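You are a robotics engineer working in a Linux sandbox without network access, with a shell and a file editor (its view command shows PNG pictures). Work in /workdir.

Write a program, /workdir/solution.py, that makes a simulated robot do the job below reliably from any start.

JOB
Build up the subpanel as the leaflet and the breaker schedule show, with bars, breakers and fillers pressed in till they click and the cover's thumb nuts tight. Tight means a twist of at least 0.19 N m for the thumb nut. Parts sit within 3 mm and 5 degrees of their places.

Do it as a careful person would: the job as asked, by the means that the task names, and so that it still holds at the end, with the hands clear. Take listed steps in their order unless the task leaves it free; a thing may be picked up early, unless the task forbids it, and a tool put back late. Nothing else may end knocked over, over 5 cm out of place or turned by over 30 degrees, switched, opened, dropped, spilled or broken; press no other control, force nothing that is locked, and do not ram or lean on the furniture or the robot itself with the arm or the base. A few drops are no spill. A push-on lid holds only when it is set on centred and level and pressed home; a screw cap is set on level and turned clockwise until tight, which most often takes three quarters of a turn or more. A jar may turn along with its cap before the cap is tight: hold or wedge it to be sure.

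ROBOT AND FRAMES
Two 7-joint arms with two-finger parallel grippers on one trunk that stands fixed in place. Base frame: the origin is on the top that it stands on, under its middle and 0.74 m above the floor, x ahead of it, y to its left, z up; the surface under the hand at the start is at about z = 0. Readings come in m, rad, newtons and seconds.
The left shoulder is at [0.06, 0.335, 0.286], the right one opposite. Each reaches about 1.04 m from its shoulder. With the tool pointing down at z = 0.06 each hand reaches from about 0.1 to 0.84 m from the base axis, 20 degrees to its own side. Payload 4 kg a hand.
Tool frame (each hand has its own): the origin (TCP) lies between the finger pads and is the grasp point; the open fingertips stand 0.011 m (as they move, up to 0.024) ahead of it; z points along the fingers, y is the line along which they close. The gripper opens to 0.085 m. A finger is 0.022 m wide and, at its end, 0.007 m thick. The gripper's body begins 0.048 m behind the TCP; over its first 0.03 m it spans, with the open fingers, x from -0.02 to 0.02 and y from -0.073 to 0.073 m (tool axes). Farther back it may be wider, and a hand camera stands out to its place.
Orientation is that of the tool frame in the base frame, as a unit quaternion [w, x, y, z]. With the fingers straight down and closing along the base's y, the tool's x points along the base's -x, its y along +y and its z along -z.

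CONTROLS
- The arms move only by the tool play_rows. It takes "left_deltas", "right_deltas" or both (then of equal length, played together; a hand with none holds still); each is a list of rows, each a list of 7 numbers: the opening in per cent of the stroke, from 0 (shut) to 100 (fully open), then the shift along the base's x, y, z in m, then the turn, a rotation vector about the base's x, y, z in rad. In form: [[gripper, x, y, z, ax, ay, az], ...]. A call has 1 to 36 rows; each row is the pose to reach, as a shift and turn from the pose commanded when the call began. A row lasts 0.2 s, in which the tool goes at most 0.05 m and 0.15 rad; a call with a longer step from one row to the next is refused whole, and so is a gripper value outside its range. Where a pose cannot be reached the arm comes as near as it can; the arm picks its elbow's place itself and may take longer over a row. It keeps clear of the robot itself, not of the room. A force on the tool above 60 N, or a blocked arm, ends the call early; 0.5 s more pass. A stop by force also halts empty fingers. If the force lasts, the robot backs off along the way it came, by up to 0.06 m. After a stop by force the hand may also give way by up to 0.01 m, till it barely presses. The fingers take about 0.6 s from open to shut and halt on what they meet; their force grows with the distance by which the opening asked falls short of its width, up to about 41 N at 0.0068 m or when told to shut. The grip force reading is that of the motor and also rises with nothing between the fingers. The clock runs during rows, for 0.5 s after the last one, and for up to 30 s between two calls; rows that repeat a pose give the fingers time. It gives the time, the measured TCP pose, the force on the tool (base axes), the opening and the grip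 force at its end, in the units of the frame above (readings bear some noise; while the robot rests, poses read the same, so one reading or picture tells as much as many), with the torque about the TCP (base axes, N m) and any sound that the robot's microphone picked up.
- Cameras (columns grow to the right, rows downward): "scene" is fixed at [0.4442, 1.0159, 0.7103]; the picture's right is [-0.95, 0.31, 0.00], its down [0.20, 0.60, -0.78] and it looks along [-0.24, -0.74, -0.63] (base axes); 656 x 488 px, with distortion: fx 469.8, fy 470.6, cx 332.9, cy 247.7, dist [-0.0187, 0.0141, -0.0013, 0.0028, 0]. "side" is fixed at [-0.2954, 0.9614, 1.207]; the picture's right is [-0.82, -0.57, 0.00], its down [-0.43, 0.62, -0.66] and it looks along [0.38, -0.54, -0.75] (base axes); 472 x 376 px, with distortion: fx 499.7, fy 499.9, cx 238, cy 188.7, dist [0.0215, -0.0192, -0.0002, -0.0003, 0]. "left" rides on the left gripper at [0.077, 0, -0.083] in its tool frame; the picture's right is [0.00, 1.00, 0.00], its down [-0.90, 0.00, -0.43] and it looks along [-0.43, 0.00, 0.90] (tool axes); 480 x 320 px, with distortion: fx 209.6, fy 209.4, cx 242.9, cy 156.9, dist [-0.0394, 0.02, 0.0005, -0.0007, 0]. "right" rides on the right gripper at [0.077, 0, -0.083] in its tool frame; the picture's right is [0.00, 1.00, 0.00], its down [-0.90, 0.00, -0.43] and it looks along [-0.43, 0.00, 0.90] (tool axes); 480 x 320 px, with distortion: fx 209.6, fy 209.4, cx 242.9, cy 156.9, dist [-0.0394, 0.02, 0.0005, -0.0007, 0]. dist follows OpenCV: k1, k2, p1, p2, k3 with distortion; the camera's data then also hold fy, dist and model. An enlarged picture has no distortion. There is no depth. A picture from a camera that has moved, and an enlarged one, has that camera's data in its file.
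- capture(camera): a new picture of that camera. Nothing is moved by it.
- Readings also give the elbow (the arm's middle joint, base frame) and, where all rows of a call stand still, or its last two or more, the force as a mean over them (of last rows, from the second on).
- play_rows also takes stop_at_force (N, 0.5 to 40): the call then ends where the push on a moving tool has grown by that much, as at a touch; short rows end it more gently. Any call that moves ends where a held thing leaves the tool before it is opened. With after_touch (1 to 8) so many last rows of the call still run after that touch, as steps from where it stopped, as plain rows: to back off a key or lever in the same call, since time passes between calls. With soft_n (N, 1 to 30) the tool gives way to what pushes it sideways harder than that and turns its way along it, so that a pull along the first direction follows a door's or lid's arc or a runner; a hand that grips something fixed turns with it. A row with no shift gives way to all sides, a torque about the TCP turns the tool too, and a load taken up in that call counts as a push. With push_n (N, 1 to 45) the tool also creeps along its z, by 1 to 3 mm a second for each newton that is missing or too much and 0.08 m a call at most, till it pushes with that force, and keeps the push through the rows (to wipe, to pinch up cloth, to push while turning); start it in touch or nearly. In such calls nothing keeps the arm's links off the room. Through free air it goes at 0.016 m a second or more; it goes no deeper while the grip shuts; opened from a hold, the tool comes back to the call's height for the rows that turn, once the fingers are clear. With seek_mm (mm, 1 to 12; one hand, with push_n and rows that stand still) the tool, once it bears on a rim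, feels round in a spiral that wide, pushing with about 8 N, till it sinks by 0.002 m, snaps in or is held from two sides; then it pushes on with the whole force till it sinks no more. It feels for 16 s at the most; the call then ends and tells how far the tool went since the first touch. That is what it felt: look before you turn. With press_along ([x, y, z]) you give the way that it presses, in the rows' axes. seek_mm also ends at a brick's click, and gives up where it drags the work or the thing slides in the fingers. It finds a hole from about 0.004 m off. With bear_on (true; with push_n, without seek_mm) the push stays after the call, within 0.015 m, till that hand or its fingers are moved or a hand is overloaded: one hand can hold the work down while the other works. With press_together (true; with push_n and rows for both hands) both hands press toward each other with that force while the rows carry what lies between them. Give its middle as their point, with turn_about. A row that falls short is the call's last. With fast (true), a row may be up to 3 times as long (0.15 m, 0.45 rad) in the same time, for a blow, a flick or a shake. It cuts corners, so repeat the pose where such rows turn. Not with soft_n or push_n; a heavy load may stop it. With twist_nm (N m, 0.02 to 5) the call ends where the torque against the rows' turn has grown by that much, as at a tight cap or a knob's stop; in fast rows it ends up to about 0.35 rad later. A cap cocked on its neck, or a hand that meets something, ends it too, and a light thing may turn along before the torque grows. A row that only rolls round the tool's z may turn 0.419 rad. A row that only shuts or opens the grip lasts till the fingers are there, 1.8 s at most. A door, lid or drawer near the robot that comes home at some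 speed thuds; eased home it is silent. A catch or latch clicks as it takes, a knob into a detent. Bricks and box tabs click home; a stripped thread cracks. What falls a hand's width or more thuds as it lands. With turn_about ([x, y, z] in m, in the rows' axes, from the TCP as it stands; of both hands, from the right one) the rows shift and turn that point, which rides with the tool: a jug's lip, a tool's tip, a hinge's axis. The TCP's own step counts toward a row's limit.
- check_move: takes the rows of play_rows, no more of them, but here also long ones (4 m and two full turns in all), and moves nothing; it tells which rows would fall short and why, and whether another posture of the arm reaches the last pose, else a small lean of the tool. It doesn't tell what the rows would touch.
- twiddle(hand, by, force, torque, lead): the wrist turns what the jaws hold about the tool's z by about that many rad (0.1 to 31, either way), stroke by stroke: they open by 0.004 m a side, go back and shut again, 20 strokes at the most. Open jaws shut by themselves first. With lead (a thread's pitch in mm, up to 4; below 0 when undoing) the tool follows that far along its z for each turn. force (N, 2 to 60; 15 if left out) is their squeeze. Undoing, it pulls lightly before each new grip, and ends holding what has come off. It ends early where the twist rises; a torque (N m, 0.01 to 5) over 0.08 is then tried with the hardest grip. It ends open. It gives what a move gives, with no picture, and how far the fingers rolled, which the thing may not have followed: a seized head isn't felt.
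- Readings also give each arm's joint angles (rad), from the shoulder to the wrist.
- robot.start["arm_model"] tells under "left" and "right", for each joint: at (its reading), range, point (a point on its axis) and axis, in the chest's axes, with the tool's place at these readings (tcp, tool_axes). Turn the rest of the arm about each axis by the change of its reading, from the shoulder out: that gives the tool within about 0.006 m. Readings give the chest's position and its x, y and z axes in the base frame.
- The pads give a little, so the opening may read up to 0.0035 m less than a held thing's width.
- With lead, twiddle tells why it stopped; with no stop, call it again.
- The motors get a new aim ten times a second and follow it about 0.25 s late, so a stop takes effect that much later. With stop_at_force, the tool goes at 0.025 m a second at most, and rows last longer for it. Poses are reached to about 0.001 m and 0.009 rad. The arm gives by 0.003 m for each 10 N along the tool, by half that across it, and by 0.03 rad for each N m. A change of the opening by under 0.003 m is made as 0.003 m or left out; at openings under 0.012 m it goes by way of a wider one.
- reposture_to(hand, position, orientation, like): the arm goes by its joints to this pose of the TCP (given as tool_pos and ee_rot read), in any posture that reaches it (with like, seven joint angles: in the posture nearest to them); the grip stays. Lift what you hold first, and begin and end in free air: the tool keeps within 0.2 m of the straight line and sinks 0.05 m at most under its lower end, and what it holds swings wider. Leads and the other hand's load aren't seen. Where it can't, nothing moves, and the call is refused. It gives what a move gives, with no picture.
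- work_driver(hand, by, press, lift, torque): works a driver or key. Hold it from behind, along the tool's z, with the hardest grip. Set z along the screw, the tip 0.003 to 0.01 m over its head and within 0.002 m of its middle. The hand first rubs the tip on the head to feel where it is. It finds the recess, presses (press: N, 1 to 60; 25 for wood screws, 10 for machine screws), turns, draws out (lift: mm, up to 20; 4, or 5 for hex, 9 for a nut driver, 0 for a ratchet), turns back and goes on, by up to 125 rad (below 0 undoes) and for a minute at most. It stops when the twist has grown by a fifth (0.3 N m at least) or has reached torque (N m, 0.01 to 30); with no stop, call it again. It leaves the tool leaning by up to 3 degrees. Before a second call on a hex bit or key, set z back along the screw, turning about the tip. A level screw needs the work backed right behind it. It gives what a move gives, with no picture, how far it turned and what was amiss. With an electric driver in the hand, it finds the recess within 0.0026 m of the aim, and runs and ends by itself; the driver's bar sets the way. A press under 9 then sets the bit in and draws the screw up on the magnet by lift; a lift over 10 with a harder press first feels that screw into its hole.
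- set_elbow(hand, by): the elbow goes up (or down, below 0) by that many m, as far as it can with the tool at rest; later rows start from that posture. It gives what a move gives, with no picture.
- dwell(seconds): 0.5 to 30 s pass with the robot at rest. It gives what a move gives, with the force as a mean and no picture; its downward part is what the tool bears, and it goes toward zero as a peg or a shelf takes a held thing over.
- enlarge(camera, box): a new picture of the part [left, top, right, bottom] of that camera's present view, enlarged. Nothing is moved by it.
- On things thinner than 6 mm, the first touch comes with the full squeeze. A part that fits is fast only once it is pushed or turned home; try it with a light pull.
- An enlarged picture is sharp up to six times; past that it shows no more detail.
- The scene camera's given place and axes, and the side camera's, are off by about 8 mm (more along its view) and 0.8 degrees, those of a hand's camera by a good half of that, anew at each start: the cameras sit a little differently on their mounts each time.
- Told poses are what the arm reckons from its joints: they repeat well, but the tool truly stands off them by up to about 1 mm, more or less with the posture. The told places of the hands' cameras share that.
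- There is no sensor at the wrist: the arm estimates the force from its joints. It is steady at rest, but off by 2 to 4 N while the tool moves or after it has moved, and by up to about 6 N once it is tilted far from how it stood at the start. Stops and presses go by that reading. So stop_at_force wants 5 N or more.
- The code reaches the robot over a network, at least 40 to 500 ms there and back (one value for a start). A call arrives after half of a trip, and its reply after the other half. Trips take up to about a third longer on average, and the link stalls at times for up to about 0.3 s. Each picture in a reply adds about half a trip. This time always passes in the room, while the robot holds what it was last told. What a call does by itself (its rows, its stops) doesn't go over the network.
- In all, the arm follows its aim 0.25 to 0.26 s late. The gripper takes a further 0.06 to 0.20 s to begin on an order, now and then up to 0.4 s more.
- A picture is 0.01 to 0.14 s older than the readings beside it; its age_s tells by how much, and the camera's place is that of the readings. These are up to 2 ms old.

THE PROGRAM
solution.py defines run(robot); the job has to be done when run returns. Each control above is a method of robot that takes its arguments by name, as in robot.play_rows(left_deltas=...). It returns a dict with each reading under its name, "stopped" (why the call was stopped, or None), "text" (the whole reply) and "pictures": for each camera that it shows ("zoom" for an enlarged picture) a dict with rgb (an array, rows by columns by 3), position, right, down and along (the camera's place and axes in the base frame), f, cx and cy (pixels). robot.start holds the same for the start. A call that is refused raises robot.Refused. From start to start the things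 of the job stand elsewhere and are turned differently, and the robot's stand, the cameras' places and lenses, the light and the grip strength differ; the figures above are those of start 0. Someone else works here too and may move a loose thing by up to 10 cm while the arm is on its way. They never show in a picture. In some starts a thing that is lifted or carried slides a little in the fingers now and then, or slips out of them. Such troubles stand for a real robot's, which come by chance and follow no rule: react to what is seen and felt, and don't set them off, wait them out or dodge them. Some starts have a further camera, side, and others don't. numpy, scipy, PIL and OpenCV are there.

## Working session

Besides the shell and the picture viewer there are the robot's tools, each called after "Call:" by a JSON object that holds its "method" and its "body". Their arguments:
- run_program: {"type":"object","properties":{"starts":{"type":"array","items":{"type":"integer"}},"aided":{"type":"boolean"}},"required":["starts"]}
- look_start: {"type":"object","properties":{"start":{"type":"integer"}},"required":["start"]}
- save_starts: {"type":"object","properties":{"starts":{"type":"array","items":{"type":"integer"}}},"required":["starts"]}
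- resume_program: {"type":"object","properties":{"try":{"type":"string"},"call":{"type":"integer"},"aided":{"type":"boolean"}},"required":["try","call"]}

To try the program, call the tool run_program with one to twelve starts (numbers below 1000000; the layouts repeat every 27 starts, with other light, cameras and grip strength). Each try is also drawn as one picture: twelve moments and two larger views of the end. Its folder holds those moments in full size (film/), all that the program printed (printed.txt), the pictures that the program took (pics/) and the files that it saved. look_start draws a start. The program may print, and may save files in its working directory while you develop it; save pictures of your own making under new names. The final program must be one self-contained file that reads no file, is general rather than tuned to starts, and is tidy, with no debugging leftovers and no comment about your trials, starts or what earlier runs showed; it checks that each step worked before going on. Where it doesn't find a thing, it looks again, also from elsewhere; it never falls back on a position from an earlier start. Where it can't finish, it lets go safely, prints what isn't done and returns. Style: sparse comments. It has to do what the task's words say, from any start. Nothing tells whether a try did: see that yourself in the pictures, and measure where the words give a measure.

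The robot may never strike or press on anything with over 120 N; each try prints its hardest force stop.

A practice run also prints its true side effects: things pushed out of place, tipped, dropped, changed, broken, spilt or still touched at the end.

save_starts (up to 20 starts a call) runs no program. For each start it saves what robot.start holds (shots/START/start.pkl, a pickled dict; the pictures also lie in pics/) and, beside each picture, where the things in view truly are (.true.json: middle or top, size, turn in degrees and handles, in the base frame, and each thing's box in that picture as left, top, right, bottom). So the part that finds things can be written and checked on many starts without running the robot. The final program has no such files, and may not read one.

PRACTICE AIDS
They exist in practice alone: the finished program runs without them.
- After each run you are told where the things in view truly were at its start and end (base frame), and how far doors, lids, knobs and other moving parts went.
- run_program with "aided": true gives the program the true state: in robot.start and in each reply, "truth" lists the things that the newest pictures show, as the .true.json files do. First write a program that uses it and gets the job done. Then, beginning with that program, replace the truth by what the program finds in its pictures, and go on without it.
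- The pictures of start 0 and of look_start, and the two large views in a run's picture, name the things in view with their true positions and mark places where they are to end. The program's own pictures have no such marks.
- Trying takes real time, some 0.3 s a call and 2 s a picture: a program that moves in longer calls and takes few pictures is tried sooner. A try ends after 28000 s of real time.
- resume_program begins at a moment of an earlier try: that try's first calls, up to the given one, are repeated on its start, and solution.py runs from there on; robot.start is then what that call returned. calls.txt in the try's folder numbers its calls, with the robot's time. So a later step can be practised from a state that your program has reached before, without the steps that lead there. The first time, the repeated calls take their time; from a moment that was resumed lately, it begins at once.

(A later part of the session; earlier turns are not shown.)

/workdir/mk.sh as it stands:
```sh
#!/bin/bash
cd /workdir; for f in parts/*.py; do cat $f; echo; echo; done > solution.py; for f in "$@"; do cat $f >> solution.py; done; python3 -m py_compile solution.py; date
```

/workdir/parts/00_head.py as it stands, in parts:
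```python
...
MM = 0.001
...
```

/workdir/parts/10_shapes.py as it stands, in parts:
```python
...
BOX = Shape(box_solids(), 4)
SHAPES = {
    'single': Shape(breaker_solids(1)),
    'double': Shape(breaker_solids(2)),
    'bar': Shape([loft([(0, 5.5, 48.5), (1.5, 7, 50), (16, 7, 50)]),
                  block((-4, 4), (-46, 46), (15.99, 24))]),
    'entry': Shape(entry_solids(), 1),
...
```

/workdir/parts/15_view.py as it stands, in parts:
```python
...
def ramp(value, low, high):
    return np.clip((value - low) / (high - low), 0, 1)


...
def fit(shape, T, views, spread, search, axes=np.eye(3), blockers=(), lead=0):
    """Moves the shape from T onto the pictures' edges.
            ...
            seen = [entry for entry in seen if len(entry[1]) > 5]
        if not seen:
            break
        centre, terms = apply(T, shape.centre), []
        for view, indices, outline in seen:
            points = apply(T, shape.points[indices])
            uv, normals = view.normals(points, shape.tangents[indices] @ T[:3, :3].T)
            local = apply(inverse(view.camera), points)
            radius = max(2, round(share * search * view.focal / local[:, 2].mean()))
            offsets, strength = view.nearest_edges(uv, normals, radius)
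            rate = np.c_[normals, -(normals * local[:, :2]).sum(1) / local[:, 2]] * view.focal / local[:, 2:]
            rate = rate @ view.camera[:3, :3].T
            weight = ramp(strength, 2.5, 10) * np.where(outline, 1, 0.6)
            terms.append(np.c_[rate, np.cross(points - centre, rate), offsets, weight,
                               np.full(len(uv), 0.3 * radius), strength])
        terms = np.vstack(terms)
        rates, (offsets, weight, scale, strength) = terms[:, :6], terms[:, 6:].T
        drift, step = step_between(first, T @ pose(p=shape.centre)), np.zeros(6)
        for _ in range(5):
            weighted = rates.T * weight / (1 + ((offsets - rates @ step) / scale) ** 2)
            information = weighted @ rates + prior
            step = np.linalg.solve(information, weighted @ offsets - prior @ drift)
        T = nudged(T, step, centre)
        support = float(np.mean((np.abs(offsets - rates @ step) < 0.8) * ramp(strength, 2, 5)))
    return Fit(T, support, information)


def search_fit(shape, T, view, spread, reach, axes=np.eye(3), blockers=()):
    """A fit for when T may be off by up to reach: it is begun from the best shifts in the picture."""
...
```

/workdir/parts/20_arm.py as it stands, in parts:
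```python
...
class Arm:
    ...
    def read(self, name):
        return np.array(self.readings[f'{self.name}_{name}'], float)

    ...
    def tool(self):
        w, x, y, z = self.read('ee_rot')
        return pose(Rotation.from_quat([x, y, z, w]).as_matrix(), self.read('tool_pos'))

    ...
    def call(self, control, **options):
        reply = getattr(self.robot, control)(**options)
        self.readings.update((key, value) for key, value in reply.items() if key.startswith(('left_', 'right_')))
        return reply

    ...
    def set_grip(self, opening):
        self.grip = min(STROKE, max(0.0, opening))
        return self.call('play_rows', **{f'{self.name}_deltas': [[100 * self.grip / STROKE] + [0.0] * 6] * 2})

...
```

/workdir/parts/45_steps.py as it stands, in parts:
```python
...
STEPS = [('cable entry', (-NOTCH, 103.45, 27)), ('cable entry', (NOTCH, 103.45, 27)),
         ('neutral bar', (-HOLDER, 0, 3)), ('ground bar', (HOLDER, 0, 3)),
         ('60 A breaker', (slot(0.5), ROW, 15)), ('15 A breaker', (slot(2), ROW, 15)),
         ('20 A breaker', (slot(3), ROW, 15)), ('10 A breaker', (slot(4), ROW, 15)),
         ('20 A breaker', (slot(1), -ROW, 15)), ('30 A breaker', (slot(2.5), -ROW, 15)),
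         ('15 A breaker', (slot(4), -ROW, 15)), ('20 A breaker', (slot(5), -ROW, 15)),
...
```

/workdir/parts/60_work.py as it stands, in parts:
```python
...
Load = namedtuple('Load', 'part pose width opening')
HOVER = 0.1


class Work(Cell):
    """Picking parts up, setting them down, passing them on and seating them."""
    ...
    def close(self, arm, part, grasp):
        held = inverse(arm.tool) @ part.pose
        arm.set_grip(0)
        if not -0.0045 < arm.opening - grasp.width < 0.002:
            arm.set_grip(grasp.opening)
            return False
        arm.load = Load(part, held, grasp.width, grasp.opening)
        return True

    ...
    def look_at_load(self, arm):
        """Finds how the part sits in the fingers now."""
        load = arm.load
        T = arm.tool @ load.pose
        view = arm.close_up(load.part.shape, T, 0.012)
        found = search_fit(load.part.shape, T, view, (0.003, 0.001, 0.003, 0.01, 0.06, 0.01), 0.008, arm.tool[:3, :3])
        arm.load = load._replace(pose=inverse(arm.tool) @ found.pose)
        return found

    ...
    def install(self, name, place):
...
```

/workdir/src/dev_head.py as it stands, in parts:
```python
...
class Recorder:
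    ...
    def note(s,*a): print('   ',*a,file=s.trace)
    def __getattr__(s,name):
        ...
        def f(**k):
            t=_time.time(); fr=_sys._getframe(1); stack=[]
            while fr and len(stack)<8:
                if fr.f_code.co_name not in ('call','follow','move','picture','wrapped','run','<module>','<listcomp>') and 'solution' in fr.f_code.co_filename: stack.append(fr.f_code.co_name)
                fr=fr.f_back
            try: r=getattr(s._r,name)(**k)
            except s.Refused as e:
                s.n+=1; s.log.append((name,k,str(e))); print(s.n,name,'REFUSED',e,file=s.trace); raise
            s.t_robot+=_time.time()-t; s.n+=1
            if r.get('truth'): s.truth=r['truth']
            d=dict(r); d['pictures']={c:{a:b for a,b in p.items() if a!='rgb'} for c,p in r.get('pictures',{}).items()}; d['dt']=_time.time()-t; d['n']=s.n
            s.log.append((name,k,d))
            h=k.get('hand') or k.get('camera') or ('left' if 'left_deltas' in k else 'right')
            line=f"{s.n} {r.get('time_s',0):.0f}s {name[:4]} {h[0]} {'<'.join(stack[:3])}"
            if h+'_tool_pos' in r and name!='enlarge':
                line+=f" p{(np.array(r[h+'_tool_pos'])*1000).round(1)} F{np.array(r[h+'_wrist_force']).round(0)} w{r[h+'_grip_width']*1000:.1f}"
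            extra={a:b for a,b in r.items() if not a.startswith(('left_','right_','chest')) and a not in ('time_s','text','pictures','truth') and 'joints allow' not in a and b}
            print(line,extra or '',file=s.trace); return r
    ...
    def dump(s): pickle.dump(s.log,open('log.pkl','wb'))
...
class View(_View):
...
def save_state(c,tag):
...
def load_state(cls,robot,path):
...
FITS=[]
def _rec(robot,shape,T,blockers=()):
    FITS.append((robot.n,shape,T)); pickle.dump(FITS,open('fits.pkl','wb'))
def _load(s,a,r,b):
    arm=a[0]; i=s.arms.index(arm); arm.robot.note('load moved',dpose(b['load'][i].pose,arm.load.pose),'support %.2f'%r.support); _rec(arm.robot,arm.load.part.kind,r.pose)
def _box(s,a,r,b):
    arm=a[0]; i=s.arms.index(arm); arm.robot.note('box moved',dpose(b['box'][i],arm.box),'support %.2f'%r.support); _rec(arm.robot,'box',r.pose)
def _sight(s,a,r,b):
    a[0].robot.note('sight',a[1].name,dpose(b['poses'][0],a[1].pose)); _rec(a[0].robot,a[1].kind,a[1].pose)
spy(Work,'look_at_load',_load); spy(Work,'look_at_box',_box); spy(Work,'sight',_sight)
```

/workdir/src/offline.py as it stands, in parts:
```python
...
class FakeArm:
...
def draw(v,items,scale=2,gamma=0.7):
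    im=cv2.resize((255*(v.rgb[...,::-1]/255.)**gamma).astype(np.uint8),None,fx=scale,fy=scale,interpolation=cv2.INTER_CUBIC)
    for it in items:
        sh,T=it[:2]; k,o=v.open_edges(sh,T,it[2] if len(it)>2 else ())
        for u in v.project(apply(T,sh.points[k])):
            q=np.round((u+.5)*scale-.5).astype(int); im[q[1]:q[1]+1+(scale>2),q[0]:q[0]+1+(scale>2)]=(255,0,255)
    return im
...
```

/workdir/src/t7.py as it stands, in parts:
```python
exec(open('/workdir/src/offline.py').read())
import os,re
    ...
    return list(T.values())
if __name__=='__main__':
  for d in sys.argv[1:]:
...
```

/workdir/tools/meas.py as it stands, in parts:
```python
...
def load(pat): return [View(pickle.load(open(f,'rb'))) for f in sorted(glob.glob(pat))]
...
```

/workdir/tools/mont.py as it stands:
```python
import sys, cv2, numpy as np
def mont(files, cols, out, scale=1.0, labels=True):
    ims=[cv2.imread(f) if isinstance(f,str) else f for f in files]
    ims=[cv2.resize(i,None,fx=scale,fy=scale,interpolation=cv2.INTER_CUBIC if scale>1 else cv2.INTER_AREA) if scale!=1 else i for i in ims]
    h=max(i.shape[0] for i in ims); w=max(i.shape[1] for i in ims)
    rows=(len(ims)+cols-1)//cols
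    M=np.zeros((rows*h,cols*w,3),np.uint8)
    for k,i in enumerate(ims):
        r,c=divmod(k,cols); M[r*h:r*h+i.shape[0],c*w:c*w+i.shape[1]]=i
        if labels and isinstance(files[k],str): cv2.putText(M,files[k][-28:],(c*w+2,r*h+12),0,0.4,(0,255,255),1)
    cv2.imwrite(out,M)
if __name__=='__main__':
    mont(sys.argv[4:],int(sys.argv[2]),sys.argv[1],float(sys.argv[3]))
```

```bash
cd /workdir && head -12 runs/014_start0/trace.txt | cut -c1-150; grep -E "STEP|moved|target|heard|feel<seat|l seat|r seat" runs/014_start0/trace.txt | cut -c1-170
```

```text
259 601s play l travel<park<travel p[123.8 684.7 299.3] F[1. 1. 1.] w56.0 
260 603s play l travel<park<travel p[122.6 683.8 299.2] F[0. 1. 0.] w56.0 
261 606s repo l reposture<travel<park p[122.2 684.9 300.2] F[ 0.  0. -0.] w56.0 
262 607s play l travel<park<travel p[123.5 683.9 299.9] F[ 0.  1. -0.] w56.0 
263 612s play r travel<reach p[320.2  23.  132.6] F[-3.  2. -1.] w24.0 
264 0s enla r look_at_box 
    box moved [ 0.2 -0.   0.1 -0.1 -0.1 -0.1] support 0.73
265 616s play r feel p[320.9  23.   95.1] F[-2.  1. -0.] w24.0 {'stopped': "stopped in row 11 (right hand): the force on the tool changed by as much a
266 618s play r set_grip p[321.   22.9  95.1] F[-2.  1. -1.] w0.0 
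267 620s play r  p[322.5  25.7  56.3] F[-5.  1. 28.] w0.0 
268 622s play r set_grip p[322.6  31.5  60.1] F[-2.  8.  5.] w23.2 
269 624s play r rise p[321.1  22.4 142.5] F[-2.  1. -2.] w24.0 
    box moved [ 0.2 -0.   0.1 -0.1 -0.1 -0.1] support 0.73
    STEP 6 20 A breaker
    load moved [ 2.7 -1.4 -0.8 -2.8 -0.1 -3.7] support 0.68
    load moved [ 1.1  0.2  1.2 -0.1  0.6 -0.2] support 0.81
    load moved [-0.6 -0.2 -0.9  0.2  0.3  0.3] support 0.69
    box moved [-0.   0.   0.3 -0.  -0.   0. ] support 0.83
315 721s play l seat<install p[358.5 108.3 168.2] F[ 1.  1. -0.] w40.0 
316 725s play l feel<seat<install p[359.  108.4  90.1] F[ 1.  1. -0.] w40.0 
317 726s play l feel<seat<install p[358.4 108.6  84.5] F[0. 1. 3.] w40.0 
318 729s play l seat<install p[358.6 108.5  83.5] F[-4.  9. 34.] w40.0 {'heard': 'snap'}
    target [358.41 108.52  83.2 ]
    STEP 7 10 A breaker
    load moved [-0.5  0.4  0.4  0.1 -0.9 -0.4] support 0.88
    load moved [-0.6 -1.2 -0.2  0.2  0.6  0.1] support 0.72
    box moved [ 0.  -0.3  0.1  0.1 -0.  -0.1] support 0.84
343 779s play l seat<install p[358.5  81.3 169. ] F[-0.  2.  0.] w40.0 
344 783s play l feel<seat<install p[358.6  83.   90.6] F[ 0.  0. -0.] w40.0 
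345 785s play l feel<seat<install p[358.9  82.5  85.4] F[0. 2. 3.] w40.0 
346 787s play l seat<install p[358.7  82.7  84.3] F[-7.  4. 34.] w40.0 {'heard': 'snap'}
    target [358.69  83.1   83.91]
    STEP 8 20 A breaker
    load moved [ 0.9  1.5  1.2 -0.1 -0.8  0.2] support 0.81
    load moved [-0.2  0.4 -0.1 -0.1  0.3 -0.2] support 0.67
    box moved [ 0.   0.2 -0.2 -0.1  0.   0.1] support 0.81
371 836s play l seat<install p[280.6 157.8 169.1] F[-0.  3. -1.] w40.0 
372 840s play l feel<seat<install p[280.2 159.9  91.7] F[-1.  0.  0.] w40.0 
373 842s play l feel<seat<install p[280.8 158.9  85.8] F[-0.  1.  4.] w40.0 
374 844s play l seat<install p[280.7 158.8  84.5] F[-5.  5. 32.] w40.0 {'heard': 'snap'}
    target [280.48 159.46  84.52]
    STEP 9 30 A breaker
    load moved [-1.4  1.   1.3 -0.2 -0.3 -0.3] support 0.89
    load moved [-0.4  0.2  1.1  0.2  0.1  0. ] support 0.78
    box moved [-0.5  0.3  0.2  0.1  0.   0.1] support 0.77
406 914s play r seat<install p[280.3 119.7 168.3] F[-2.  0. -2.] w40.0 
407 918s play r feel<seat<install p[280.9 121.8  91.1] F[-1.  1. -2.] w40.0 
408 920s play r feel<seat<install p[280.7 121.   84.2] F[-2. -0. -2.] w40.0 
409 922s play r seat<install p[281.  121.   82.7] F[ -7. -12.  32.] w40.0 {'heard': 'snap'}
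    target [280.89 121.06  83.83]
    STEP 10 15 A breaker
    load moved [ 1.3 -0.6  1.1 -0.2  0.8 -0. ] support 0.84
443 reposture_to REFUSED it found no way there; nothing moved
    load moved [ 0.4 -0.6 -1.3 -0.1  0.6  0.1] support 0.76
    box moved [-0.7  0.1 -0.2  0.   0.1  0. ] support 0.83
447 1006s play l seat<install p[280.1  81.8 167.8] F[-1.  3. -0.] w40.0 
448 1010s play l feel<seat<install p[279.6  83.1  89.6] F[ 0.  0. -1.] w40.0 
449 1012s play l feel<seat<install p[280.2  82.5  84.6] F[-2.  1.  7.] w40.0 
450 1014s play l seat<install p[280.4  82.9  83.4] F[-6.  4. 35.] w40.0 {'heard': 'snap'}
    target [279.75  82.85  82.53]
    STEP 11 20 A breaker
    load moved [-2.1 -0.1 -0.6  0.   0.2  0.4] support 0.77
    load moved [ 1.7  0.6  0.2 -0.1  0.4  0.3] support 0.67
    box moved [-0.   0.4  0.1  0.1  0.1 -0. ] support 0.72
481 1082s play r seat<install p[281.7  56.1 168. ] F[-2.  0. -1.] w40.0 
482 1086s play r feel<seat<install p[280.1  56.   89.6] F[-3.  1. -2.] w40.0 
483 1088s play r feel<seat<install p[280.5  56.6  84.2] F[-1.  0.  0.] w40.0 
484 1091s play r seat<install p[281.1  55.9  82.5] F[-6. -8. 34.] w40.0 {'heard': 'snap'}
    target [280.68  56.53  83.16]
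    STEP 12 cover
    box moved [ 0.7 -0.9  0.2 -0.1  0.  -0.1] support 0.70
    load moved [-0.3 -0.5  0.1 -0.2  0.   0.3] support 0.87
504 1137s play l seat<install p[320.4 119.6 138.4] F[ 0.  1. -3.] w23.7 
505 1139s play l feel<seat<install p[319.3 120.  101.1] F[-0.  2. -3.] w23.7 
506 1141s play l feel<seat<install p[319.9 119.3  94.1] F[ 0.  1. -3.] w23.7 
    target [319.62 119.39  93.83]
    STEP 13 filler
    load moved [  0.8  -1.4  -8.5   0.2 -11.    0.1] support 0.44
    box moved [ 0.1  0.2  0.  -0.1 -0.2 -0.2] support 0.69
518 1165s play l seat<install p[359.2  50.1 126.6] F[-1.  2.  1.] w30.1 
519 1167s play l feel<seat<install p[358.6  50.3  92.4] F[-2.  2.  9.] w30.1 
520 1169s play l feel<seat<install p[358.7  50.3  92.7] F[-1.  2.  4.] w30.1 {'stopped': "stopped in row 4 (left hand): the force on the tool changed by as much as was as
521 1172s play l seat<install p[358.7  50.2  91.6] F[-4.  6. 30.] w30.1 
    target [359.13  50.44  81.94]
    STEP 14 filler
    load moved [ 1.1  0.7 -1.1  0.5 -3.8 -0.4] support 0.56
    box moved [ 0.1 -0.3 -0.7  0.  -0.1 -0.1] support 0.72
533 1196s play l seat<install p[282.6 181.1 135.8] F[ 1.  3. -0.] w30.1 
534 1198s play l feel<seat<install p[281.6 182.5  98.2] F[-1.  1.  1.] w30.1 
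535 1200s play l feel<seat<install p[281.7 181.3  93.9] F[-2.  2.  8.] w30.1 
536 1203s play l seat<install p[281.6 181.1  92.1] F[-4.  6. 35.] w30.1 {'heard': 'snap'}
    target [281.88 181.85  91.31]
```

```bash
cd /workdir && cat > src/sf.py <<'EOF'
# show fits: sf.py rundir call [call...]
exec(open('/workdir/src/offline.py').read())
def lv(d,n):
    p=pickle.load(open(f'{d}/views/{n}.pkl','rb')); a=FakeArm(p['hand']); a.tool,a.opening,a.camera_error,a.wood=p['tool'],p['opening'],p['error'],p['wood']
    v=View(p,a); v.rgb=p['rgb']; return v
if __name__=='__main__':
    d=sys.argv[1]; F=pickle.load(open(d+'/fits.pkl','rb')); ims=[]
    for n in map(int,sys.argv[2:]):
        v=lv(d,n); im=draw(v,[(BOX if k=='box' else SHAPES[k],T) for m,k,T in F if m==n],2 if len(sys.argv)<7 else 1)
        cv2.putText(im,str(n),(5,20),0,0.6,(0,255,0),2); ims.append(im)
    mont(ims,2 if len(ims)<5 else 3,'/workdir/v/a.png',0.7 if 1<len(ims)<5 else 1)
EOF
grep -A30 "STEP 13" runs/014_start0/trace.txt | cut -c1-130 | head -30; python3 src/sf.py runs/014_start0 510 516 531 503
```

```text
    STEP 13 filler
509 1148s play l travel<reach<pick p[297.2 -86.  130.5] F[-0.  2. -0.] w45.6 
510 0s enla l close_up<sight<pick 
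    sight filler [-0.6 -0.4  0.2 -0.1 -0.   0.5]
511 1150s play l pick<install p[295.6 -85.8  57.4] F[1. 2. 1.] w45.6 
512 1152s play l feel<pick<install p[296.2 -85.3  31.4] F[ 0. -0.  2.] w45.6 
513 1154s play l set_grip<close<pick p[296.3 -85.7  31.8] F[-0.  0. -0.] w30.1 
514 1156s play l rise<pick<install p[296.2 -86.  131.7] F[ 1.  2. -0.] w30.1 
515 1161s play l travel<reach<seat p[358.5  55.9 135.8] F[-0.  2.  1.] w30.1 
516 0s enla l close_up<look_at_load<seat 
    load moved [  0.8  -1.4  -8.5   0.2 -11.    0.1] support 0.44
517 0s enla l look_at_box<seat<install 
    box moved [ 0.1  0.2  0.  -0.1 -0.2 -0.2] support 0.69
518 1165s play l seat<install p[359.2  50.1 126.6] F[-1.  2.  1.] w30.1 
519 1167s play l feel<seat<install p[358.6  50.3  92.4] F[-2.  2.  9.] w30.1 
520 1169s play l feel<seat<install p[358.7  50.3  92.7] F[-1.  2.  4.] w30.1 {'stopped': "stopped in row 4 (left hand): the force 
521 1172s play l seat<install p[358.7  50.2  91.6] F[-4.  6. 30.] w30.1 
522 1175s play l set_grip<let_go<seat p[358.6  50.4  92.3] F[-1.  1. -0.] w45.6 
523 1176s play l rise<seat<install p[358.9  50.6 177.6] F[-1.  1.  2.] w45.6 
    target [359.13  50.44  81.94]
    STATE 14 at call 523
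    STEP 14 filler
524 1179s play l travel<reach<pick p[ 102.7 -232.7  131.6] F[-1.  2. -1.] w45.6 
525 0s enla l close_up<sight<pick 
    sight filler [-0.5 -1.3  0.7 -0.1  0.1  0.5]
526 1182s play l pick<install p[ 103.6 -234.1   57.4] F[0. 2. 1.] w45.6 
527 1183s play l feel<pick<install p[ 102.7 -233.3   33.5] F[ 0.  2. -0.] w45.6 
528 1186s play l set_grip<close<pick p[ 102.6 -233.8   33.9] F[-0.  3.  1.] w30.1 
529 1187s play l rise<pick<install p[ 103.3 -233.7  134.6] F[-0.  2.  0.] w30.1 
530 1192s play l travel<reach<seat p[279.8 179.2 137.2] F[-1.  0. -1.] w30.1 
```

View /workdir/v/a.png

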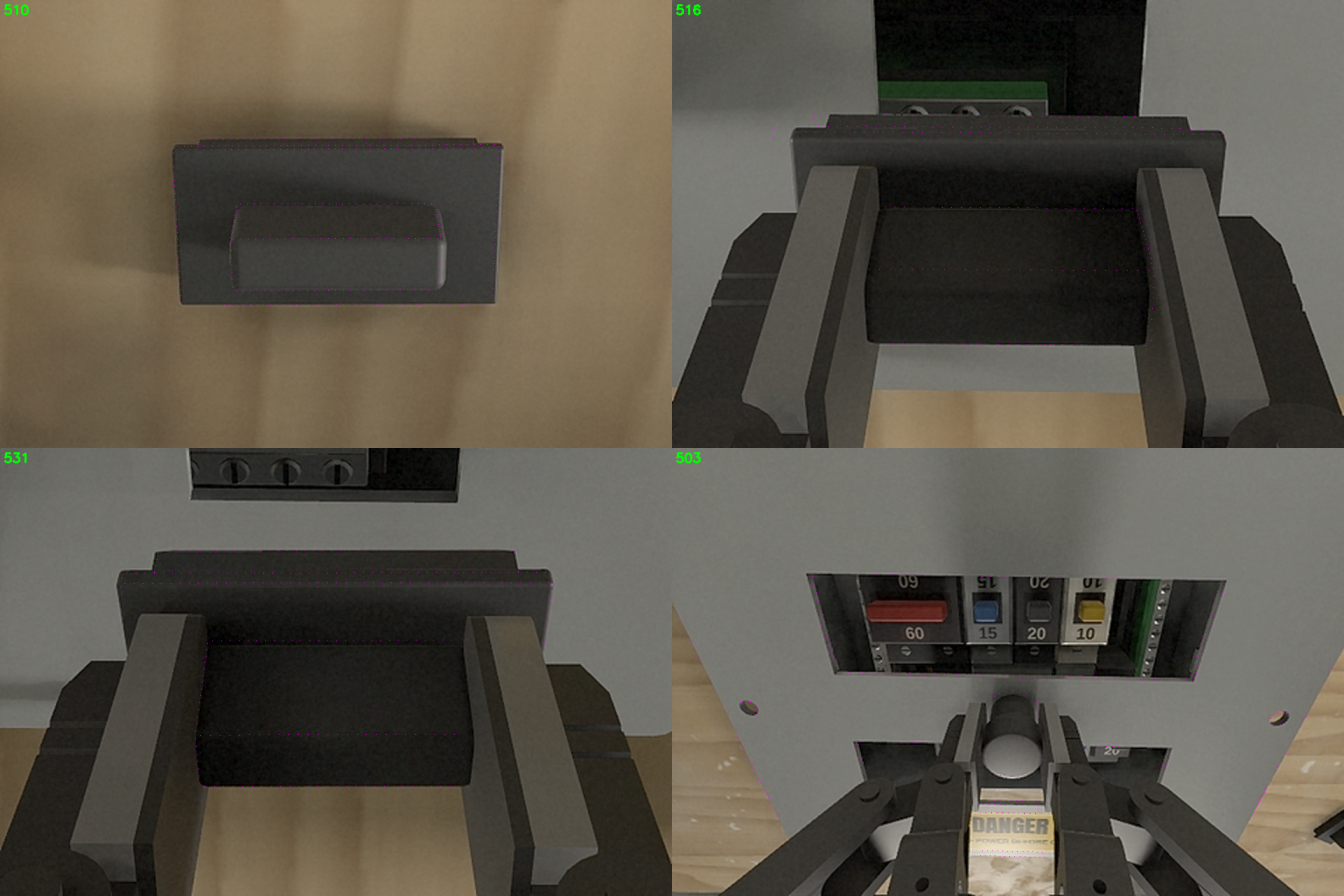

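```bash
cd /workdir && head -2 runs/014_start0/calls.txt; tail -2 runs/014_start0/calls.txt; tail -3 runs/014_start0/trace.txt | cut -c1-100; python3 - <<'EOF'
s=open('parts/15_view.py').read()
s=s.replace("""            radius = max(2, round(share * search * view.focal / local[:, 2].mean()))
""","""            pixel = local[:, 2].mean() / view.focal
            radius, blur = max(2, round(share * search / pixel)), max(0.8, 0.25 * MM / pixel)
""")
s=s.replace("""            weight = ramp(strength, 2.5, 10) * np.where(outline, 1, 0.6)
            terms.append(np.c_[rate, np.cross(points - centre, rate), offsets, weight,
                               np.full(len(uv), 0.3 * radius), strength])
""","""            weight = ramp(strength, 2.5, 10) * np.where(outline, 1, 0.6) * min(1, 40 / len(uv)) / blur ** 2
            terms.append(np.c_[rate, np.cross(points - centre, rate), offsets, weight, strength,
                               np.tile([max(0.3 * radius, 0.75 * blur), blur], (len(uv), 1))])
""")
s=s.replace("rates, (offsets, weight, scale, strength) = terms","rates, (offsets, weight, strength, scale, blur) = terms")
s=s.replace("(np.abs(offsets - rates @ step) < 0.8)","(np.abs(offsets - rates @ step) < blur)")
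open('parts/15_view.py','w').write(s)
s=open('parts/60_work.py').read()
old=s[s.index("        found = search_fit(load.part.shape, T, view, (0.003"):s.index("        arm.load = load._replace")]
s=s.replace(old,"""        axes = arm.tool[:3, :3]
        found = fit(load.part.shape, T, [view], GRIPPED, 0.002, axes)
        slid = search_fit(load.part.shape, T, view, SLID, 0.008, axes)
        if slid.support > found.support + 0.12:
            found = slid
""")
s=s.replace("HOVER = 0.1\n","HOVER = 0.1\nGRIPPED = (0.0006, 0.0006, 0.0006, 0.002, 0.005, 0.002)\nSLID = (0.004, 0.0006, 0.004, 0.002, 0.06, 0.002)\n")
s=s.replace("""        arm.set_grip(0)
        if not -0.0045""","""        arm.set_grip(0)
        if not -0.0045""")
open('parts/60_work.py','w').write(s)
s=open('src/dev_head.py').read()
s=s.replace("""def _rec(robot,shape,T,blockers=()):
    FITS.append((robot.n,shape,T));""","""def _rec(robot,shape,T,prior=None):
    FITS.append((robot.n,shape,T,prior,robot.truth));""")
s=s.replace("_rec(arm.robot,arm.load.part.kind,r.pose)","_rec(arm.robot,arm.load.part.kind,arm.tool@arm.load.pose,arm.tool@b['load'][i].pose)").replace("_rec(arm.robot,'box',r.pose)","_rec(arm.robot,'box',r.pose,b['box'][i])").replace("_rec(a[0].robot,a[1].kind,a[1].pose)","_rec(a[0].robot,a[1].kind,a[1].pose,b['poses'][0])")
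open('src/dev_head.py','w').write(s)
EOF
sed -i 's/for m,k,T in F if/for m,k,T,*_ in F if/' src/sf.py
cat > src/e7.py <<'EOF'
def run(robot):
    t=_time.time()
    c,robot=load_state(Work,robot,'/workdir/runs/014_start0/state_15.pkl')
    try:
        for k in range(15,17):
            save_state(c,k); robot.note('STEP',k,STEPS[k][0])
            c.install(*STEPS[k]); robot.note('target',c.target[:3,3]*1000)
    finally:
        robot.dump(); print('real',round(_time.time()-t),round(robot.t_robot))
EOF
./mk.sh src/dev_head.py src/e7.py
```

```text
1 0.9 s play_rows
2 1.9 s play_rows
536 1204.6 s play_rows
537 1206.4 s play_rows
538 1206s play l rise<seat<install p[281.5 181.5 181. ] F[-0.  2. -1.] w45.6 
    target [281.88 181.85  91.31]
    STATE 15 at call 538
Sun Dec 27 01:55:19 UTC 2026
```

```bash
cd /workdir && sed -i 's/s.n+=1; s.log.append((name,k,str(e)))/s.log.append((name,k,str(e)))/' src/dev_head.py && ./mk.sh src/dev_head.py src/e7.py
```

```text
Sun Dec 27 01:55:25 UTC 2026
```

Call:
{"method": "resume_program", "body": {"try": "014_start0", "call": 537, "aided": true}}

```text
start 0: the program ran to its end; ended at 1409 s after 36 calls; force stops 0; side effects: none; picture: runs/015_start0/film.png
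truly, at the start (base frame, m): cable entry middle [0.186, 0.512, 0.017], turned 34.0 degrees; cable entry middle [0.36, 0.561, 0.017], turned -59.0 degrees; subpanel cover middle [0.378, 0.378, 0.016], turned 174.0 degrees; double breaker middle [0.291, -0.302, 0.025], turned -112.0 degrees; single breaker middle [0.317, -0.181, 0.012], turned 3.0 degrees; single breaker middle [0.163, 0.063, 0.012], turned 106.0 degrees; single breaker middle [0.397, -0.086, 0.012], turned 85.0 degrees; single breaker middle [0.5, -0.319, 0.012], turned -124.0 degrees; double breaker middle [0.421, -0.249, 0.025], turned -90.0 degrees; single breaker middle [0.072, -0.096, 0.012], turned -169.0 degrees; single breaker middle [0.554, -0.161, 0.012], turned 35.0 degrees; neutral bar middle [0.119, 0.215, 0.007], turned 105.0 degrees; ground bar middle [0.501, -0.04, 0.007], turned 150.0 degrees; filler plate middle [0.101, -0.238, 0.012], turned 63.0 degrees; thumb nut middle [0.168, -0.025, 0.008], turned -75.0 degrees; filler plate middle [0.297, -0.087, 0.012], turned 96.0 degrees
truly, at the end (base frame, m): cable entry middle [0.424, 0.17, 0.044], turned -90.0 degrees; cable entry middle [0.424, 0.07, 0.044], turned 90.0 degrees; subpanel cover middle [0.321, 0.12, 0.077], turned -90.0 degrees; double breaker middle [0.359, 0.171, 0.051], turned -90.0 degrees; single breaker middle [0.359, 0.133, 0.051], turned -90.0 degrees; single breaker middle [0.359, 0.107, 0.051], turned -90.0 degrees; single breaker middle [0.359, 0.082, 0.051], turned -90.0 degrees; single breaker middle [0.281, 0.057, 0.051], turned -90.0 degrees; double breaker middle [0.281, 0.12, 0.051], turned -90.0 degrees; single breaker middle [0.281, 0.082, 0.051], turned -90.0 degrees; single breaker middle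 [0.281, 0.158, 0.051], turned -90.0 degrees; neutral bar middle [0.32, 0.218, 0.015], turned 90.0 degrees; ground bar middle [0.32, 0.022, 0.016], turned -90.0 degrees; filler plate middle [0.282, 0.183, 0.07], turned -91.0 degrees; thumb nut middle [0.32, 0.241, 0.075], turned -108.0 degrees; filler plate middle [0.359, 0.056, 0.072], turned -90.0 degrees
real 87 80
```

```bash
cd /workdir && grep -v enla runs/015_start0/trace.txt | cut -c1-420 | grep -vE "travel|STATE"; python3 src/sf.py runs/015_start0 $(grep -E "look_at_(load|box)" runs/015_start0/trace.txt | cut -d' ' -f1)
```

```text
    STEP 15 thumb nut
    sight thumb nut [ 0.1  0.3  0.  -0.   0.   9.5]
544 1224s play l pick<install p[168.  -24.8  49. ] F[1. 3. 0.] w41.6 
545 1226s play l feel<pick<install p[167.9 -25.5  28.7] F[-0.  2.  1.] w41.6 
546 1228s play l set_grip<close<pick p[167.9 -25.5  28.9] F[-1.  2.  1.] w25.6 
547 1229s play l rise<pick<install p[167.4 -24.5 129.1] F[-1.  3. -1.] w25.6 
549 reposture_to REFUSED it found no way there; nothing moved
    load moved [-0.9 -0.8 -0.9  0.   2.1 -0. ] support 0.90
    box moved [-0.3 -0.6  0.2  0.   0.   0. ] support 0.64
553 1245s play l seat<install p[320.3 240.8 138.3] F[-1.  2.  0.] w25.6 
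554 1247s play l feel<seat<install p[319.1 242.2  99.8] F[-1.  1.  0.] w25.6 
555 1249s play l feel<seat<install p[319.3 242.2  98.6] F[-0.  0.  1.] w25.3 {'stopped': "stopped in row 4 (left hand): the force on the tool changed by as much as was asked; the commanded pose now lies on the row's line, as far along as the tool got", 'stopped in row 4 (left hand)': "the force on the tool changed by as much as was asked; the commanded pose now lies on the row's line, as far along as the tool got"}
556 1314s twid l seat<install p[320.3 241.2  95. ] F[-1.  2.  1.] w38.1 {'fingers rolled': 17.977, 'strokes': 6}
557 1316s play l rise<seat<install p[319.8 241.1 195.2] F[-1.  2.  0.] w41.3 
    target [319.56 241.8   92.75]
    STEP 16 thumb nut
    sight thumb nut [-0.2  0.4 -0.  -0.   0.  -0.3]
562 1329s play l pick<install p[173.  -88.1  49.3] F[-0.  1. -0.] w41.3 
563 1331s play l feel<pick<install p[172.5 -88.2  28. ] F[-1.  1.  0.] w41.3 
564 1332s play l set_grip<close<pick p[172.7 -88.2  28.5] F[-1.  1.  1.] w25.6 
565 1334s play l rise<pick<install p[172.7 -88.7 128.9] F[-1. -0. -1.] w25.6 
    load moved [-0.   0.3 -0.2 -0.   0.  -0. ] support 0.77
    box moved [ 0.6  0.9  0.2 -0.   0.   0.1] support 0.65
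569 1342s play l seat<install p[318.5  -1.1 138.2] F[ 1.  2. -0.] w25.6 
570 1345s play l feel<seat<install p[319.7  -0.5 100.5] F[ 0.  1. -0.] w25.6 
571 1346s play l feel<seat<install p[320.   -0.8  98.6] F[-1.  2.  1.] w25.6 {'stopped': "stopped in row 4 (left hand): the force on the tool changed by as much as was asked; the commanded pose now lies on the row's line, as far along as the tool got", 'stopped in row 4 (left hand)': "the force on the tool changed by as much as was asked; the commanded pose now lies on the row's line, as far along as the tool got"}
572 1407s twid l seat<install p[319.8  -1.6  96.8] F[-2.  1.  1.] w38.1 {'fingers rolled': 14.137, 'strokes': 6}
573 1409s play l rise<seat<install p[319.6  -1.6 197.7] F[-1.  2.  0.] w41.3 
    target [319.18  -0.81  93.33]
```

View /workdir/v/a.png

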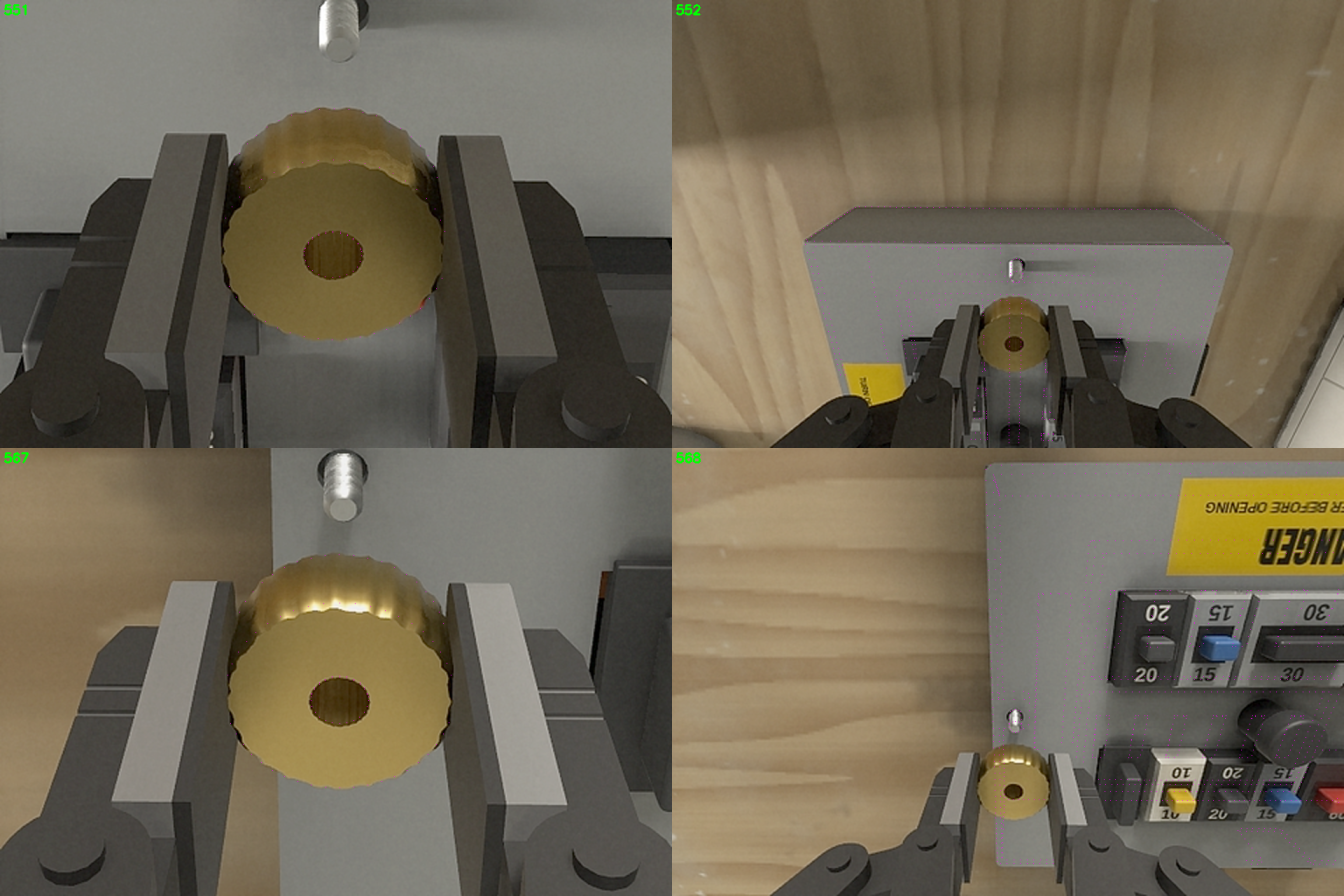

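```bash
cd /workdir && python3 - <<'EOF'
import pickle
L=pickle.load(open('runs/015_start0/log.pkl','rb'))
for n,k,r in L:
    if n=='twiddle': print(k,[l for l in r['text'].split('\n') if not l.startswith(('right','chest'))], r['stopped'], [a for a in r if not a.startswith(('left','right'))])
print([t for t in L[-1][2].get('truth',[]) if 'nut' in t['name']])
EOF
```

```text
{'hand': 'left', 'by': 30, 'lead': 1.0, 'torque': 0.3} ['time_s: 1313.7', 'left_tool_pos: [0.3203, 0.2412, 0.095]', 'left_ee_rot: [0.006, 0.343, 0.939, -0.012]', 'left_wrist_force: [-0.8, 2.4, 1.4]', 'left_mean force: [-0.72, 2.04, 1.37]', 'left_ft_torque: [-0.26, 0.01, -0.06]', 'left_grip_width: 0.0381', 'left_gripper_force: 0.1', 'left_joint angles: [-0.489, 0.565, -1.065, 2.337, 0.815, 0.661, 2.651]', 'left_elbow: [0.251, 0.441, 0.644]', 'fingers rolled: 17.977', 'strokes: 6'] None ['stopped', 'text', 'time_s', 'chest position', 'chest axes', 'fingers rolled', 'strokes', 'truth', 'pictures', 'dt', 'n']
{'hand': 'left', 'by': 30, 'lead': 1.0, 'torque': 0.3} ['time_s: 1406.8', 'left_tool_pos: [0.3198, -0.0016, 0.0968]', 'left_ee_rot: [0.002, 0.715, 0.7, 0.003]', 'left_wrist_force: [-1.9, 1.4, 0.7]', 'left_mean force: [-1.93, 1.19, 0.63]', 'left_ft_torque: [-0.22, -0.14, 0.06]', 'left_grip_width: 0.0381', 'left_gripper_force: 0.1', 'left_joint angles: [0.229, 0.876, -1.133, 1.871, 0.944, 1.051, 2.965]', 'left_elbow: [0.373, 0.2671, 0.5588]', 'fingers rolled: 14.137', 'strokes: 6'] None ['stopped', 'text', 'time_s', 'chest position', 'chest axes', 'fingers rolled', 'strokes', 'truth', 'pictures', 'dt', 'n']
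[{'name': 'thumb nut', 'centre': [0.32, 0.241, 0.075], 'size': [0.026, 0.026, 0.015], 'yaw': -108.0, 'tilt': 0, 'foot_top_z': [0.067, 0.082]}]
```

```bash
cd /workdir && grep -n twiddle runs/015_start0/calls.txt; cat > solution.py <<'EOF'
def run(robot):
    for k in range(5):
        r=robot.twiddle(hand='left',by=30,lead=1.0,torque=0.3)
        print([l for l in r['text'].split('\n') if not l.startswith(('right','chest','left_j','left_e'))], r['stopped'],[t['foot_top_z'] for t in r.get('truth',[]) if 'nut' in t['name']])
EOF
```

```text
555:555 1313.7 s twiddle
571:571 1406.8 s twiddle
```

Call:
{"method": "resume_program", "body": {"try": "015_start0", "call": 555, "aided": true}}

```text
start 0: the program ran to its end; ended at 1459 s after 5 calls; force stops 0; side effects: none; picture: runs/016_start0/film.png
truly, at the start (base frame, m): cable entry middle [0.186, 0.512, 0.017], turned 34.0 degrees; cable entry middle [0.36, 0.561, 0.017], turned -59.0 degrees; subpanel cover middle [0.378, 0.378, 0.016], turned 174.0 degrees; double breaker middle [0.291, -0.302, 0.025], turned -112.0 degrees; single breaker middle [0.317, -0.181, 0.012], turned 3.0 degrees; single breaker middle [0.163, 0.063, 0.012], turned 106.0 degrees; single breaker middle [0.397, -0.086, 0.012], turned 85.0 degrees; single breaker middle [0.5, -0.319, 0.012], turned -124.0 degrees; double breaker middle [0.421, -0.249, 0.025], turned -90.0 degrees; single breaker middle [0.072, -0.096, 0.012], turned -169.0 degrees; single breaker middle [0.554, -0.161, 0.012], turned 35.0 degrees; neutral bar middle [0.119, 0.215, 0.007], turned 105.0 degrees; ground bar middle [0.501, -0.04, 0.007], turned 150.0 degrees; filler plate middle [0.101, -0.238, 0.012], turned 63.0 degrees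; thumb nut middle [0.168, -0.025, 0.008], turned -75.0 degrees; filler plate middle [0.297, -0.087, 0.012], turned 96.0 degrees
truly, at the end (base frame, m): cable entry middle [0.424, 0.17, 0.044], turned -90.0 degrees; cable entry middle [0.424, 0.07, 0.044], turned 90.0 degrees; subpanel cover middle [0.321, 0.12, 0.077], turned -90.0 degrees; double breaker middle [0.359, 0.171, 0.051], turned -90.0 degrees; single breaker middle [0.359, 0.133, 0.051], turned -90.0 degrees; single breaker middle [0.359, 0.107, 0.051], turned -90.0 degrees; single breaker middle [0.359, 0.082, 0.051], turned -90.0 degrees; double breaker middle [0.281, 0.12, 0.051], turned -90.0 degrees; single breaker middle [0.281, 0.082, 0.051], turned -90.0 degrees; single breaker middle [0.281, 0.158, 0.051], turned -90.0 degrees; filler plate middle [0.282, 0.183, 0.07], turned -91.0 degrees; thumb nut middle [0.32, 0.241, 0.071], turned 156.0 degrees; filler plate middle [0.359, 0.056, 0.072], turned -90.0 degrees; thumb nut middle [0.174, -0.089, 0.008], turned -40.0 degrees; leaflet middle [0.654, 0.12, 0.133], turned -90.0 degrees; breaker schedule card middle [0.64, 0.473, 0.059], turned -112.0 degrees
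['time_s: 1373.6', 'left_tool_pos: [0.3206, 0.2411, 0.0953]', 'left_wrist_force: [-0.6, 1.5, 0.2]', 'left_mean force: [-0.44, 1.85, 0.32]', 'left_ft_torque: [-0.23, 0.01, 0.08]', 'left_grip_width: 0.036', 'left_gripper_force: 0.0', 'fingers rolled: 13.439', 'strokes: 5'] None [[0.065, 0.08], [0.0, 0.015]]
['time_s: 1423.2', 'left_tool_pos: [0.3201, 0.2413, 0.0944]', 'left_wrist_force: [0.5, 2.1, -0.2]', 'left_mean force: [0.07, 2.21, -0.28]', 'left_ft_torque: [-0.38, 0.09, -0.02]', 'left_grip_width: 0.036', 'left_gripper_force: 0.1', 'fingers rolled: 6.51', 'strokes: 5', 'stopped: the twist at the wrist rose to the torque asked for'] the twist at the wrist rose to the torque asked for [[0.064, 0.079], [0.0, 0.015]]
['time_s: 1435.0', 'left_tool_pos: [0.3202, 0.2414, 0.0943]', 'left_wrist_force: [-0.5, 1.5, 1.7]', 'left_mean force: [-0.36, 1.71, 1.75]', 'left_ft_torque: [-0.31, -0.08, -0.07]', 'left_grip_width: 0.036', 'left_gripper_force: 0.0', 'fingers rolled: 0.017', 'strokes: 2', 'stopped: the twist at the wrist rose to the torque asked for'] the twist at the wrist rose to the torque asked for [[0.064, 0.079], [0.0, 0.015]]
['time_s: 1447.0', 'left_tool_pos: [0.3206, 0.2418, 0.0941]', 'left_wrist_force: [0.2, 1.3, 0.0]', 'left_mean force: [0.38, 1.36, 0.09]', 'left_ft_torque: [-0.3, 0.02, -0.12]', 'left_grip_width: 0.036', 'left_gripper_force: 0.1', 'fingers rolled: 0.017', 'strokes: 2', 'stopped: the twist at the wrist rose to the torque asked for'] the twist at the wrist rose to the torque asked for [[0.064, 0.079], [0.0, 0.015]]
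['time_s: 1458.7', 'left_tool_pos: [0.3208, 0.2424, 0.094]', 'left_wrist_force: [-0.8, 2.5, 0.3]', 'left_mean force: [-0.7, 2.51, 0.5]', 'left_ft_torque: [-0.4, -0.04, -0.03]', 'left_grip_width: 0.036', 'left_gripper_force: 0.0', 'fingers rolled: 0.035', 'strokes: 2', 'stopped: the twist at the wrist rose to the torque asked for'] the twist at the wrist rose to the torque asked for [[0.064, 0.079], [0.0, 0.015]]
```

```bash
cd /workdir && cat > solution.py <<'EOF'
def run(robot):
    for q in (0.36,0.42,0.5,0.6,0.75,1.0):
        r=robot.twiddle(hand='left',by=3,lead=1.0,torque=q)
        print(q,[l for l in r['text'].split('\n') if not l.startswith(('right','chest','left_'))],[(t['yaw'],t['centre']) for t in r.get('truth',[]) if t['name'] in('subpanel cover','thumb nut')][:2])
EOF
```

```text
(no output)
```

Call:
{"method": "resume_program", "body": {"try": "016_start0", "call": 560, "aided": true}}

```text
start 0: the program ran to its end; ended at 1585 s after 6 calls; force stops 0; side effects: none; picture: runs/017_start0/film.png
truly, at the start (base frame, m): cable entry middle [0.186, 0.512, 0.017], turned 34.0 degrees; cable entry middle [0.36, 0.561, 0.017], turned -59.0 degrees; subpanel cover middle [0.378, 0.378, 0.016], turned 174.0 degrees; double breaker middle [0.291, -0.302, 0.025], turned -112.0 degrees; single breaker middle [0.317, -0.181, 0.012], turned 3.0 degrees; single breaker middle [0.163, 0.063, 0.012], turned 106.0 degrees; single breaker middle [0.397, -0.086, 0.012], turned 85.0 degrees; single breaker middle [0.5, -0.319, 0.012], turned -124.0 degrees; double breaker middle [0.421, -0.249, 0.025], turned -90.0 degrees; single breaker middle [0.072, -0.096, 0.012], turned -169.0 degrees; single breaker middle [0.554, -0.161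, 0.012], turned 35.0 degrees; neutral bar middle [0.119, 0.215, 0.007], turned 105.0 degrees; ground bar middle [0.501, -0.04, 0.007], turned 150.0 degrees; filler plate middle [0.101, -0.238, 0.012], turned 63.0 degrees; thumb nut middle [0.168, -0.025, 0.008], turned -75.0 degrees; filler plate middle [0.297, -0.087, 0.012], turned 96.0 degrees
truly, at the end (base frame, m): cable entry middle [0.424, 0.17, 0.044], turned -90.0 degrees; cable entry middle [0.424, 0.07, 0.044], turned 90.0 degrees; subpanel cover middle [0.32, 0.12, 0.077], turned -90.0 degrees; double breaker middle [0.359, 0.171, 0.051], turned -90.0 degrees; single breaker middle [0.359, 0.133, 0.051], turned -90.0 degrees; single breaker middle [0.359, 0.107, 0.051], turned -90.0 degrees; single breaker middle [0.359, 0.082, 0.051], turned -90.0 degrees; double breaker middle [0.281, 0.12, 0.051], turned -90.0 degrees; single breaker middle [0.281, 0.082, 0.051], turned -90.0 degrees; single breaker middle [0.281, 0.158, 0.051], turned -90.0 degrees; filler plate middle [0.282, 0.183, 0.07], turned -91.0 degrees; thumb nut middle [0.32, 0.241, 0.071], turned 146.0 degrees; filler plate middle [0.359, 0.056, 0.072], turned -90.0 degrees; thumb nut middle [0.174, -0.089, 0.008], turned -40.0 degrees; leaflet middle [0.654, 0.12, 0.133], turned -90.0 degrees; breaker schedule card middle [0.64, 0.473, 0.059], turned -112.0 degrees
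0.36 ['time_s: 1470.5', 'fingers rolled: 0.035', 'strokes: 2', 'stopped: the twist at the wrist rose to the torque asked for'] [(-90.0, [0.321, 0.12, 0.077]), (152.0, [0.32, 0.241, 0.071])]
0.42 ['time_s: 1482.3', 'fingers rolled: 0.017', 'strokes: 2', 'stopped: the twist at the wrist rose to the torque asked for'] [(-90.0, [0.321, 0.12, 0.077]), (151.0, [0.32, 0.241, 0.071])]
0.5 ['time_s: 1509.2', 'fingers rolled: 3.002', 'strokes: 4'] [(-90.0, [0.32, 0.12, 0.077]), (148.0, [0.32, 0.241, 0.071])]
0.6 ['time_s: 1532.7', 'fingers rolled: 1.187', 'strokes: 3', 'stopped: the twist at the wrist rose to the torque asked for'] [(-90.0, [0.32, 0.12, 0.077]), (148.0, [0.32, 0.241, 0.071])]
0.75 ['time_s: 1550.5', 'fingers rolled: 3.002', 'strokes: 3'] [(-90.0, [0.321, 0.12, 0.077]), (146.0, [0.32, 0.241, 0.071])]
1.0 ['time_s: 1585.0', 'fingers rolled: 1.676', 'strokes: 4', 'stopped: it turns too hard, or the strokes slip, at about 0.93 N m'] [(-90.0, [0.32, 0.12, 0.077]), (146.0, [0.32, 0.241, 0.071])]
```

```bash
cd /workdir && ls parts src && cat parts/60_work.py | sed -n 1,20p && python3 - <<'EOF'
import pickle
L=pickle.load(open('runs/013_start0/log.pkl','rb'))
r=L[121][2]; print([l for l in r['text'].split('\n') if 'reach' in l], r['stopped'])
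EOF
grep -c . runs/014_start0/trace.txt; grep -E "REFUSED|out of reach" runs/01[345]_start0/trace.txt | cut -c1-260
```

```text
parts:
00_head.py
10_shapes.py
15_view.py
16_find.py
20_arm.py
25_calib.py
30_table.py
40_plan.py
45_steps.py
50_hands.py
60_work.py

src:
dev_head.py
e1.py
e2.py
e3.py
e4.py
e5.py
e6.py
e7.py
exp_lib.py
kin0.py
offline.py
sf.py
t1.py
t2.py
t3.py
t4.py
t5.py
t6.py
t7.py
# ---------------------------------------------------------------- handling parts

Load = namedtuple('Load', 'part pose width opening')
HOVER = 0.1
GRIPPED = (0.0006, 0.0006, 0.0006, 0.002, 0.005, 0.002)
SLID = (0.004, 0.0006, 0.004, 0.002, 0.06, 0.002)


class Work(Cell):
    """Picking parts up, setting them down, passing them on and seating them."""

    def reach(self, arm, goal, alone=True):
        if not self.travel(arm, goal, alone):
            self.barred.append((arm, shifted(goal, -HOVER * Z)))
            raise Trouble('a pose was out of reach')

    def feel(self, arm, path, force=10, pace=0.005):
        """Follows the path slowly; tells whether it got to the end without touching."""
        return not self.move(arm, path, pace, stop_at_force=force)['stopped']

['right hand out of reach, approached as far as the arm can: row 30 (row 30: the arm would meet the other arm; short by 0.015 m and 0.0 rad)'] None
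350
runs/013_start0/trace.txt:122 292s play r travel<reach<pick p[140.9 221.6 274.2] F[-3.  1. -3.] w40.3 {'right hand out of reach, approached as far as the arm can': 'row 30 (row 30: the arm would meet the other arm; short by 0.015 m and 0.0 rad)', "right joints
runs/014_start0/trace.txt:443 reposture_to REFUSED it found no way there; nothing moved
runs/015_start0/trace.txt:549 reposture_to REFUSED it found no way there; nothing moved
```

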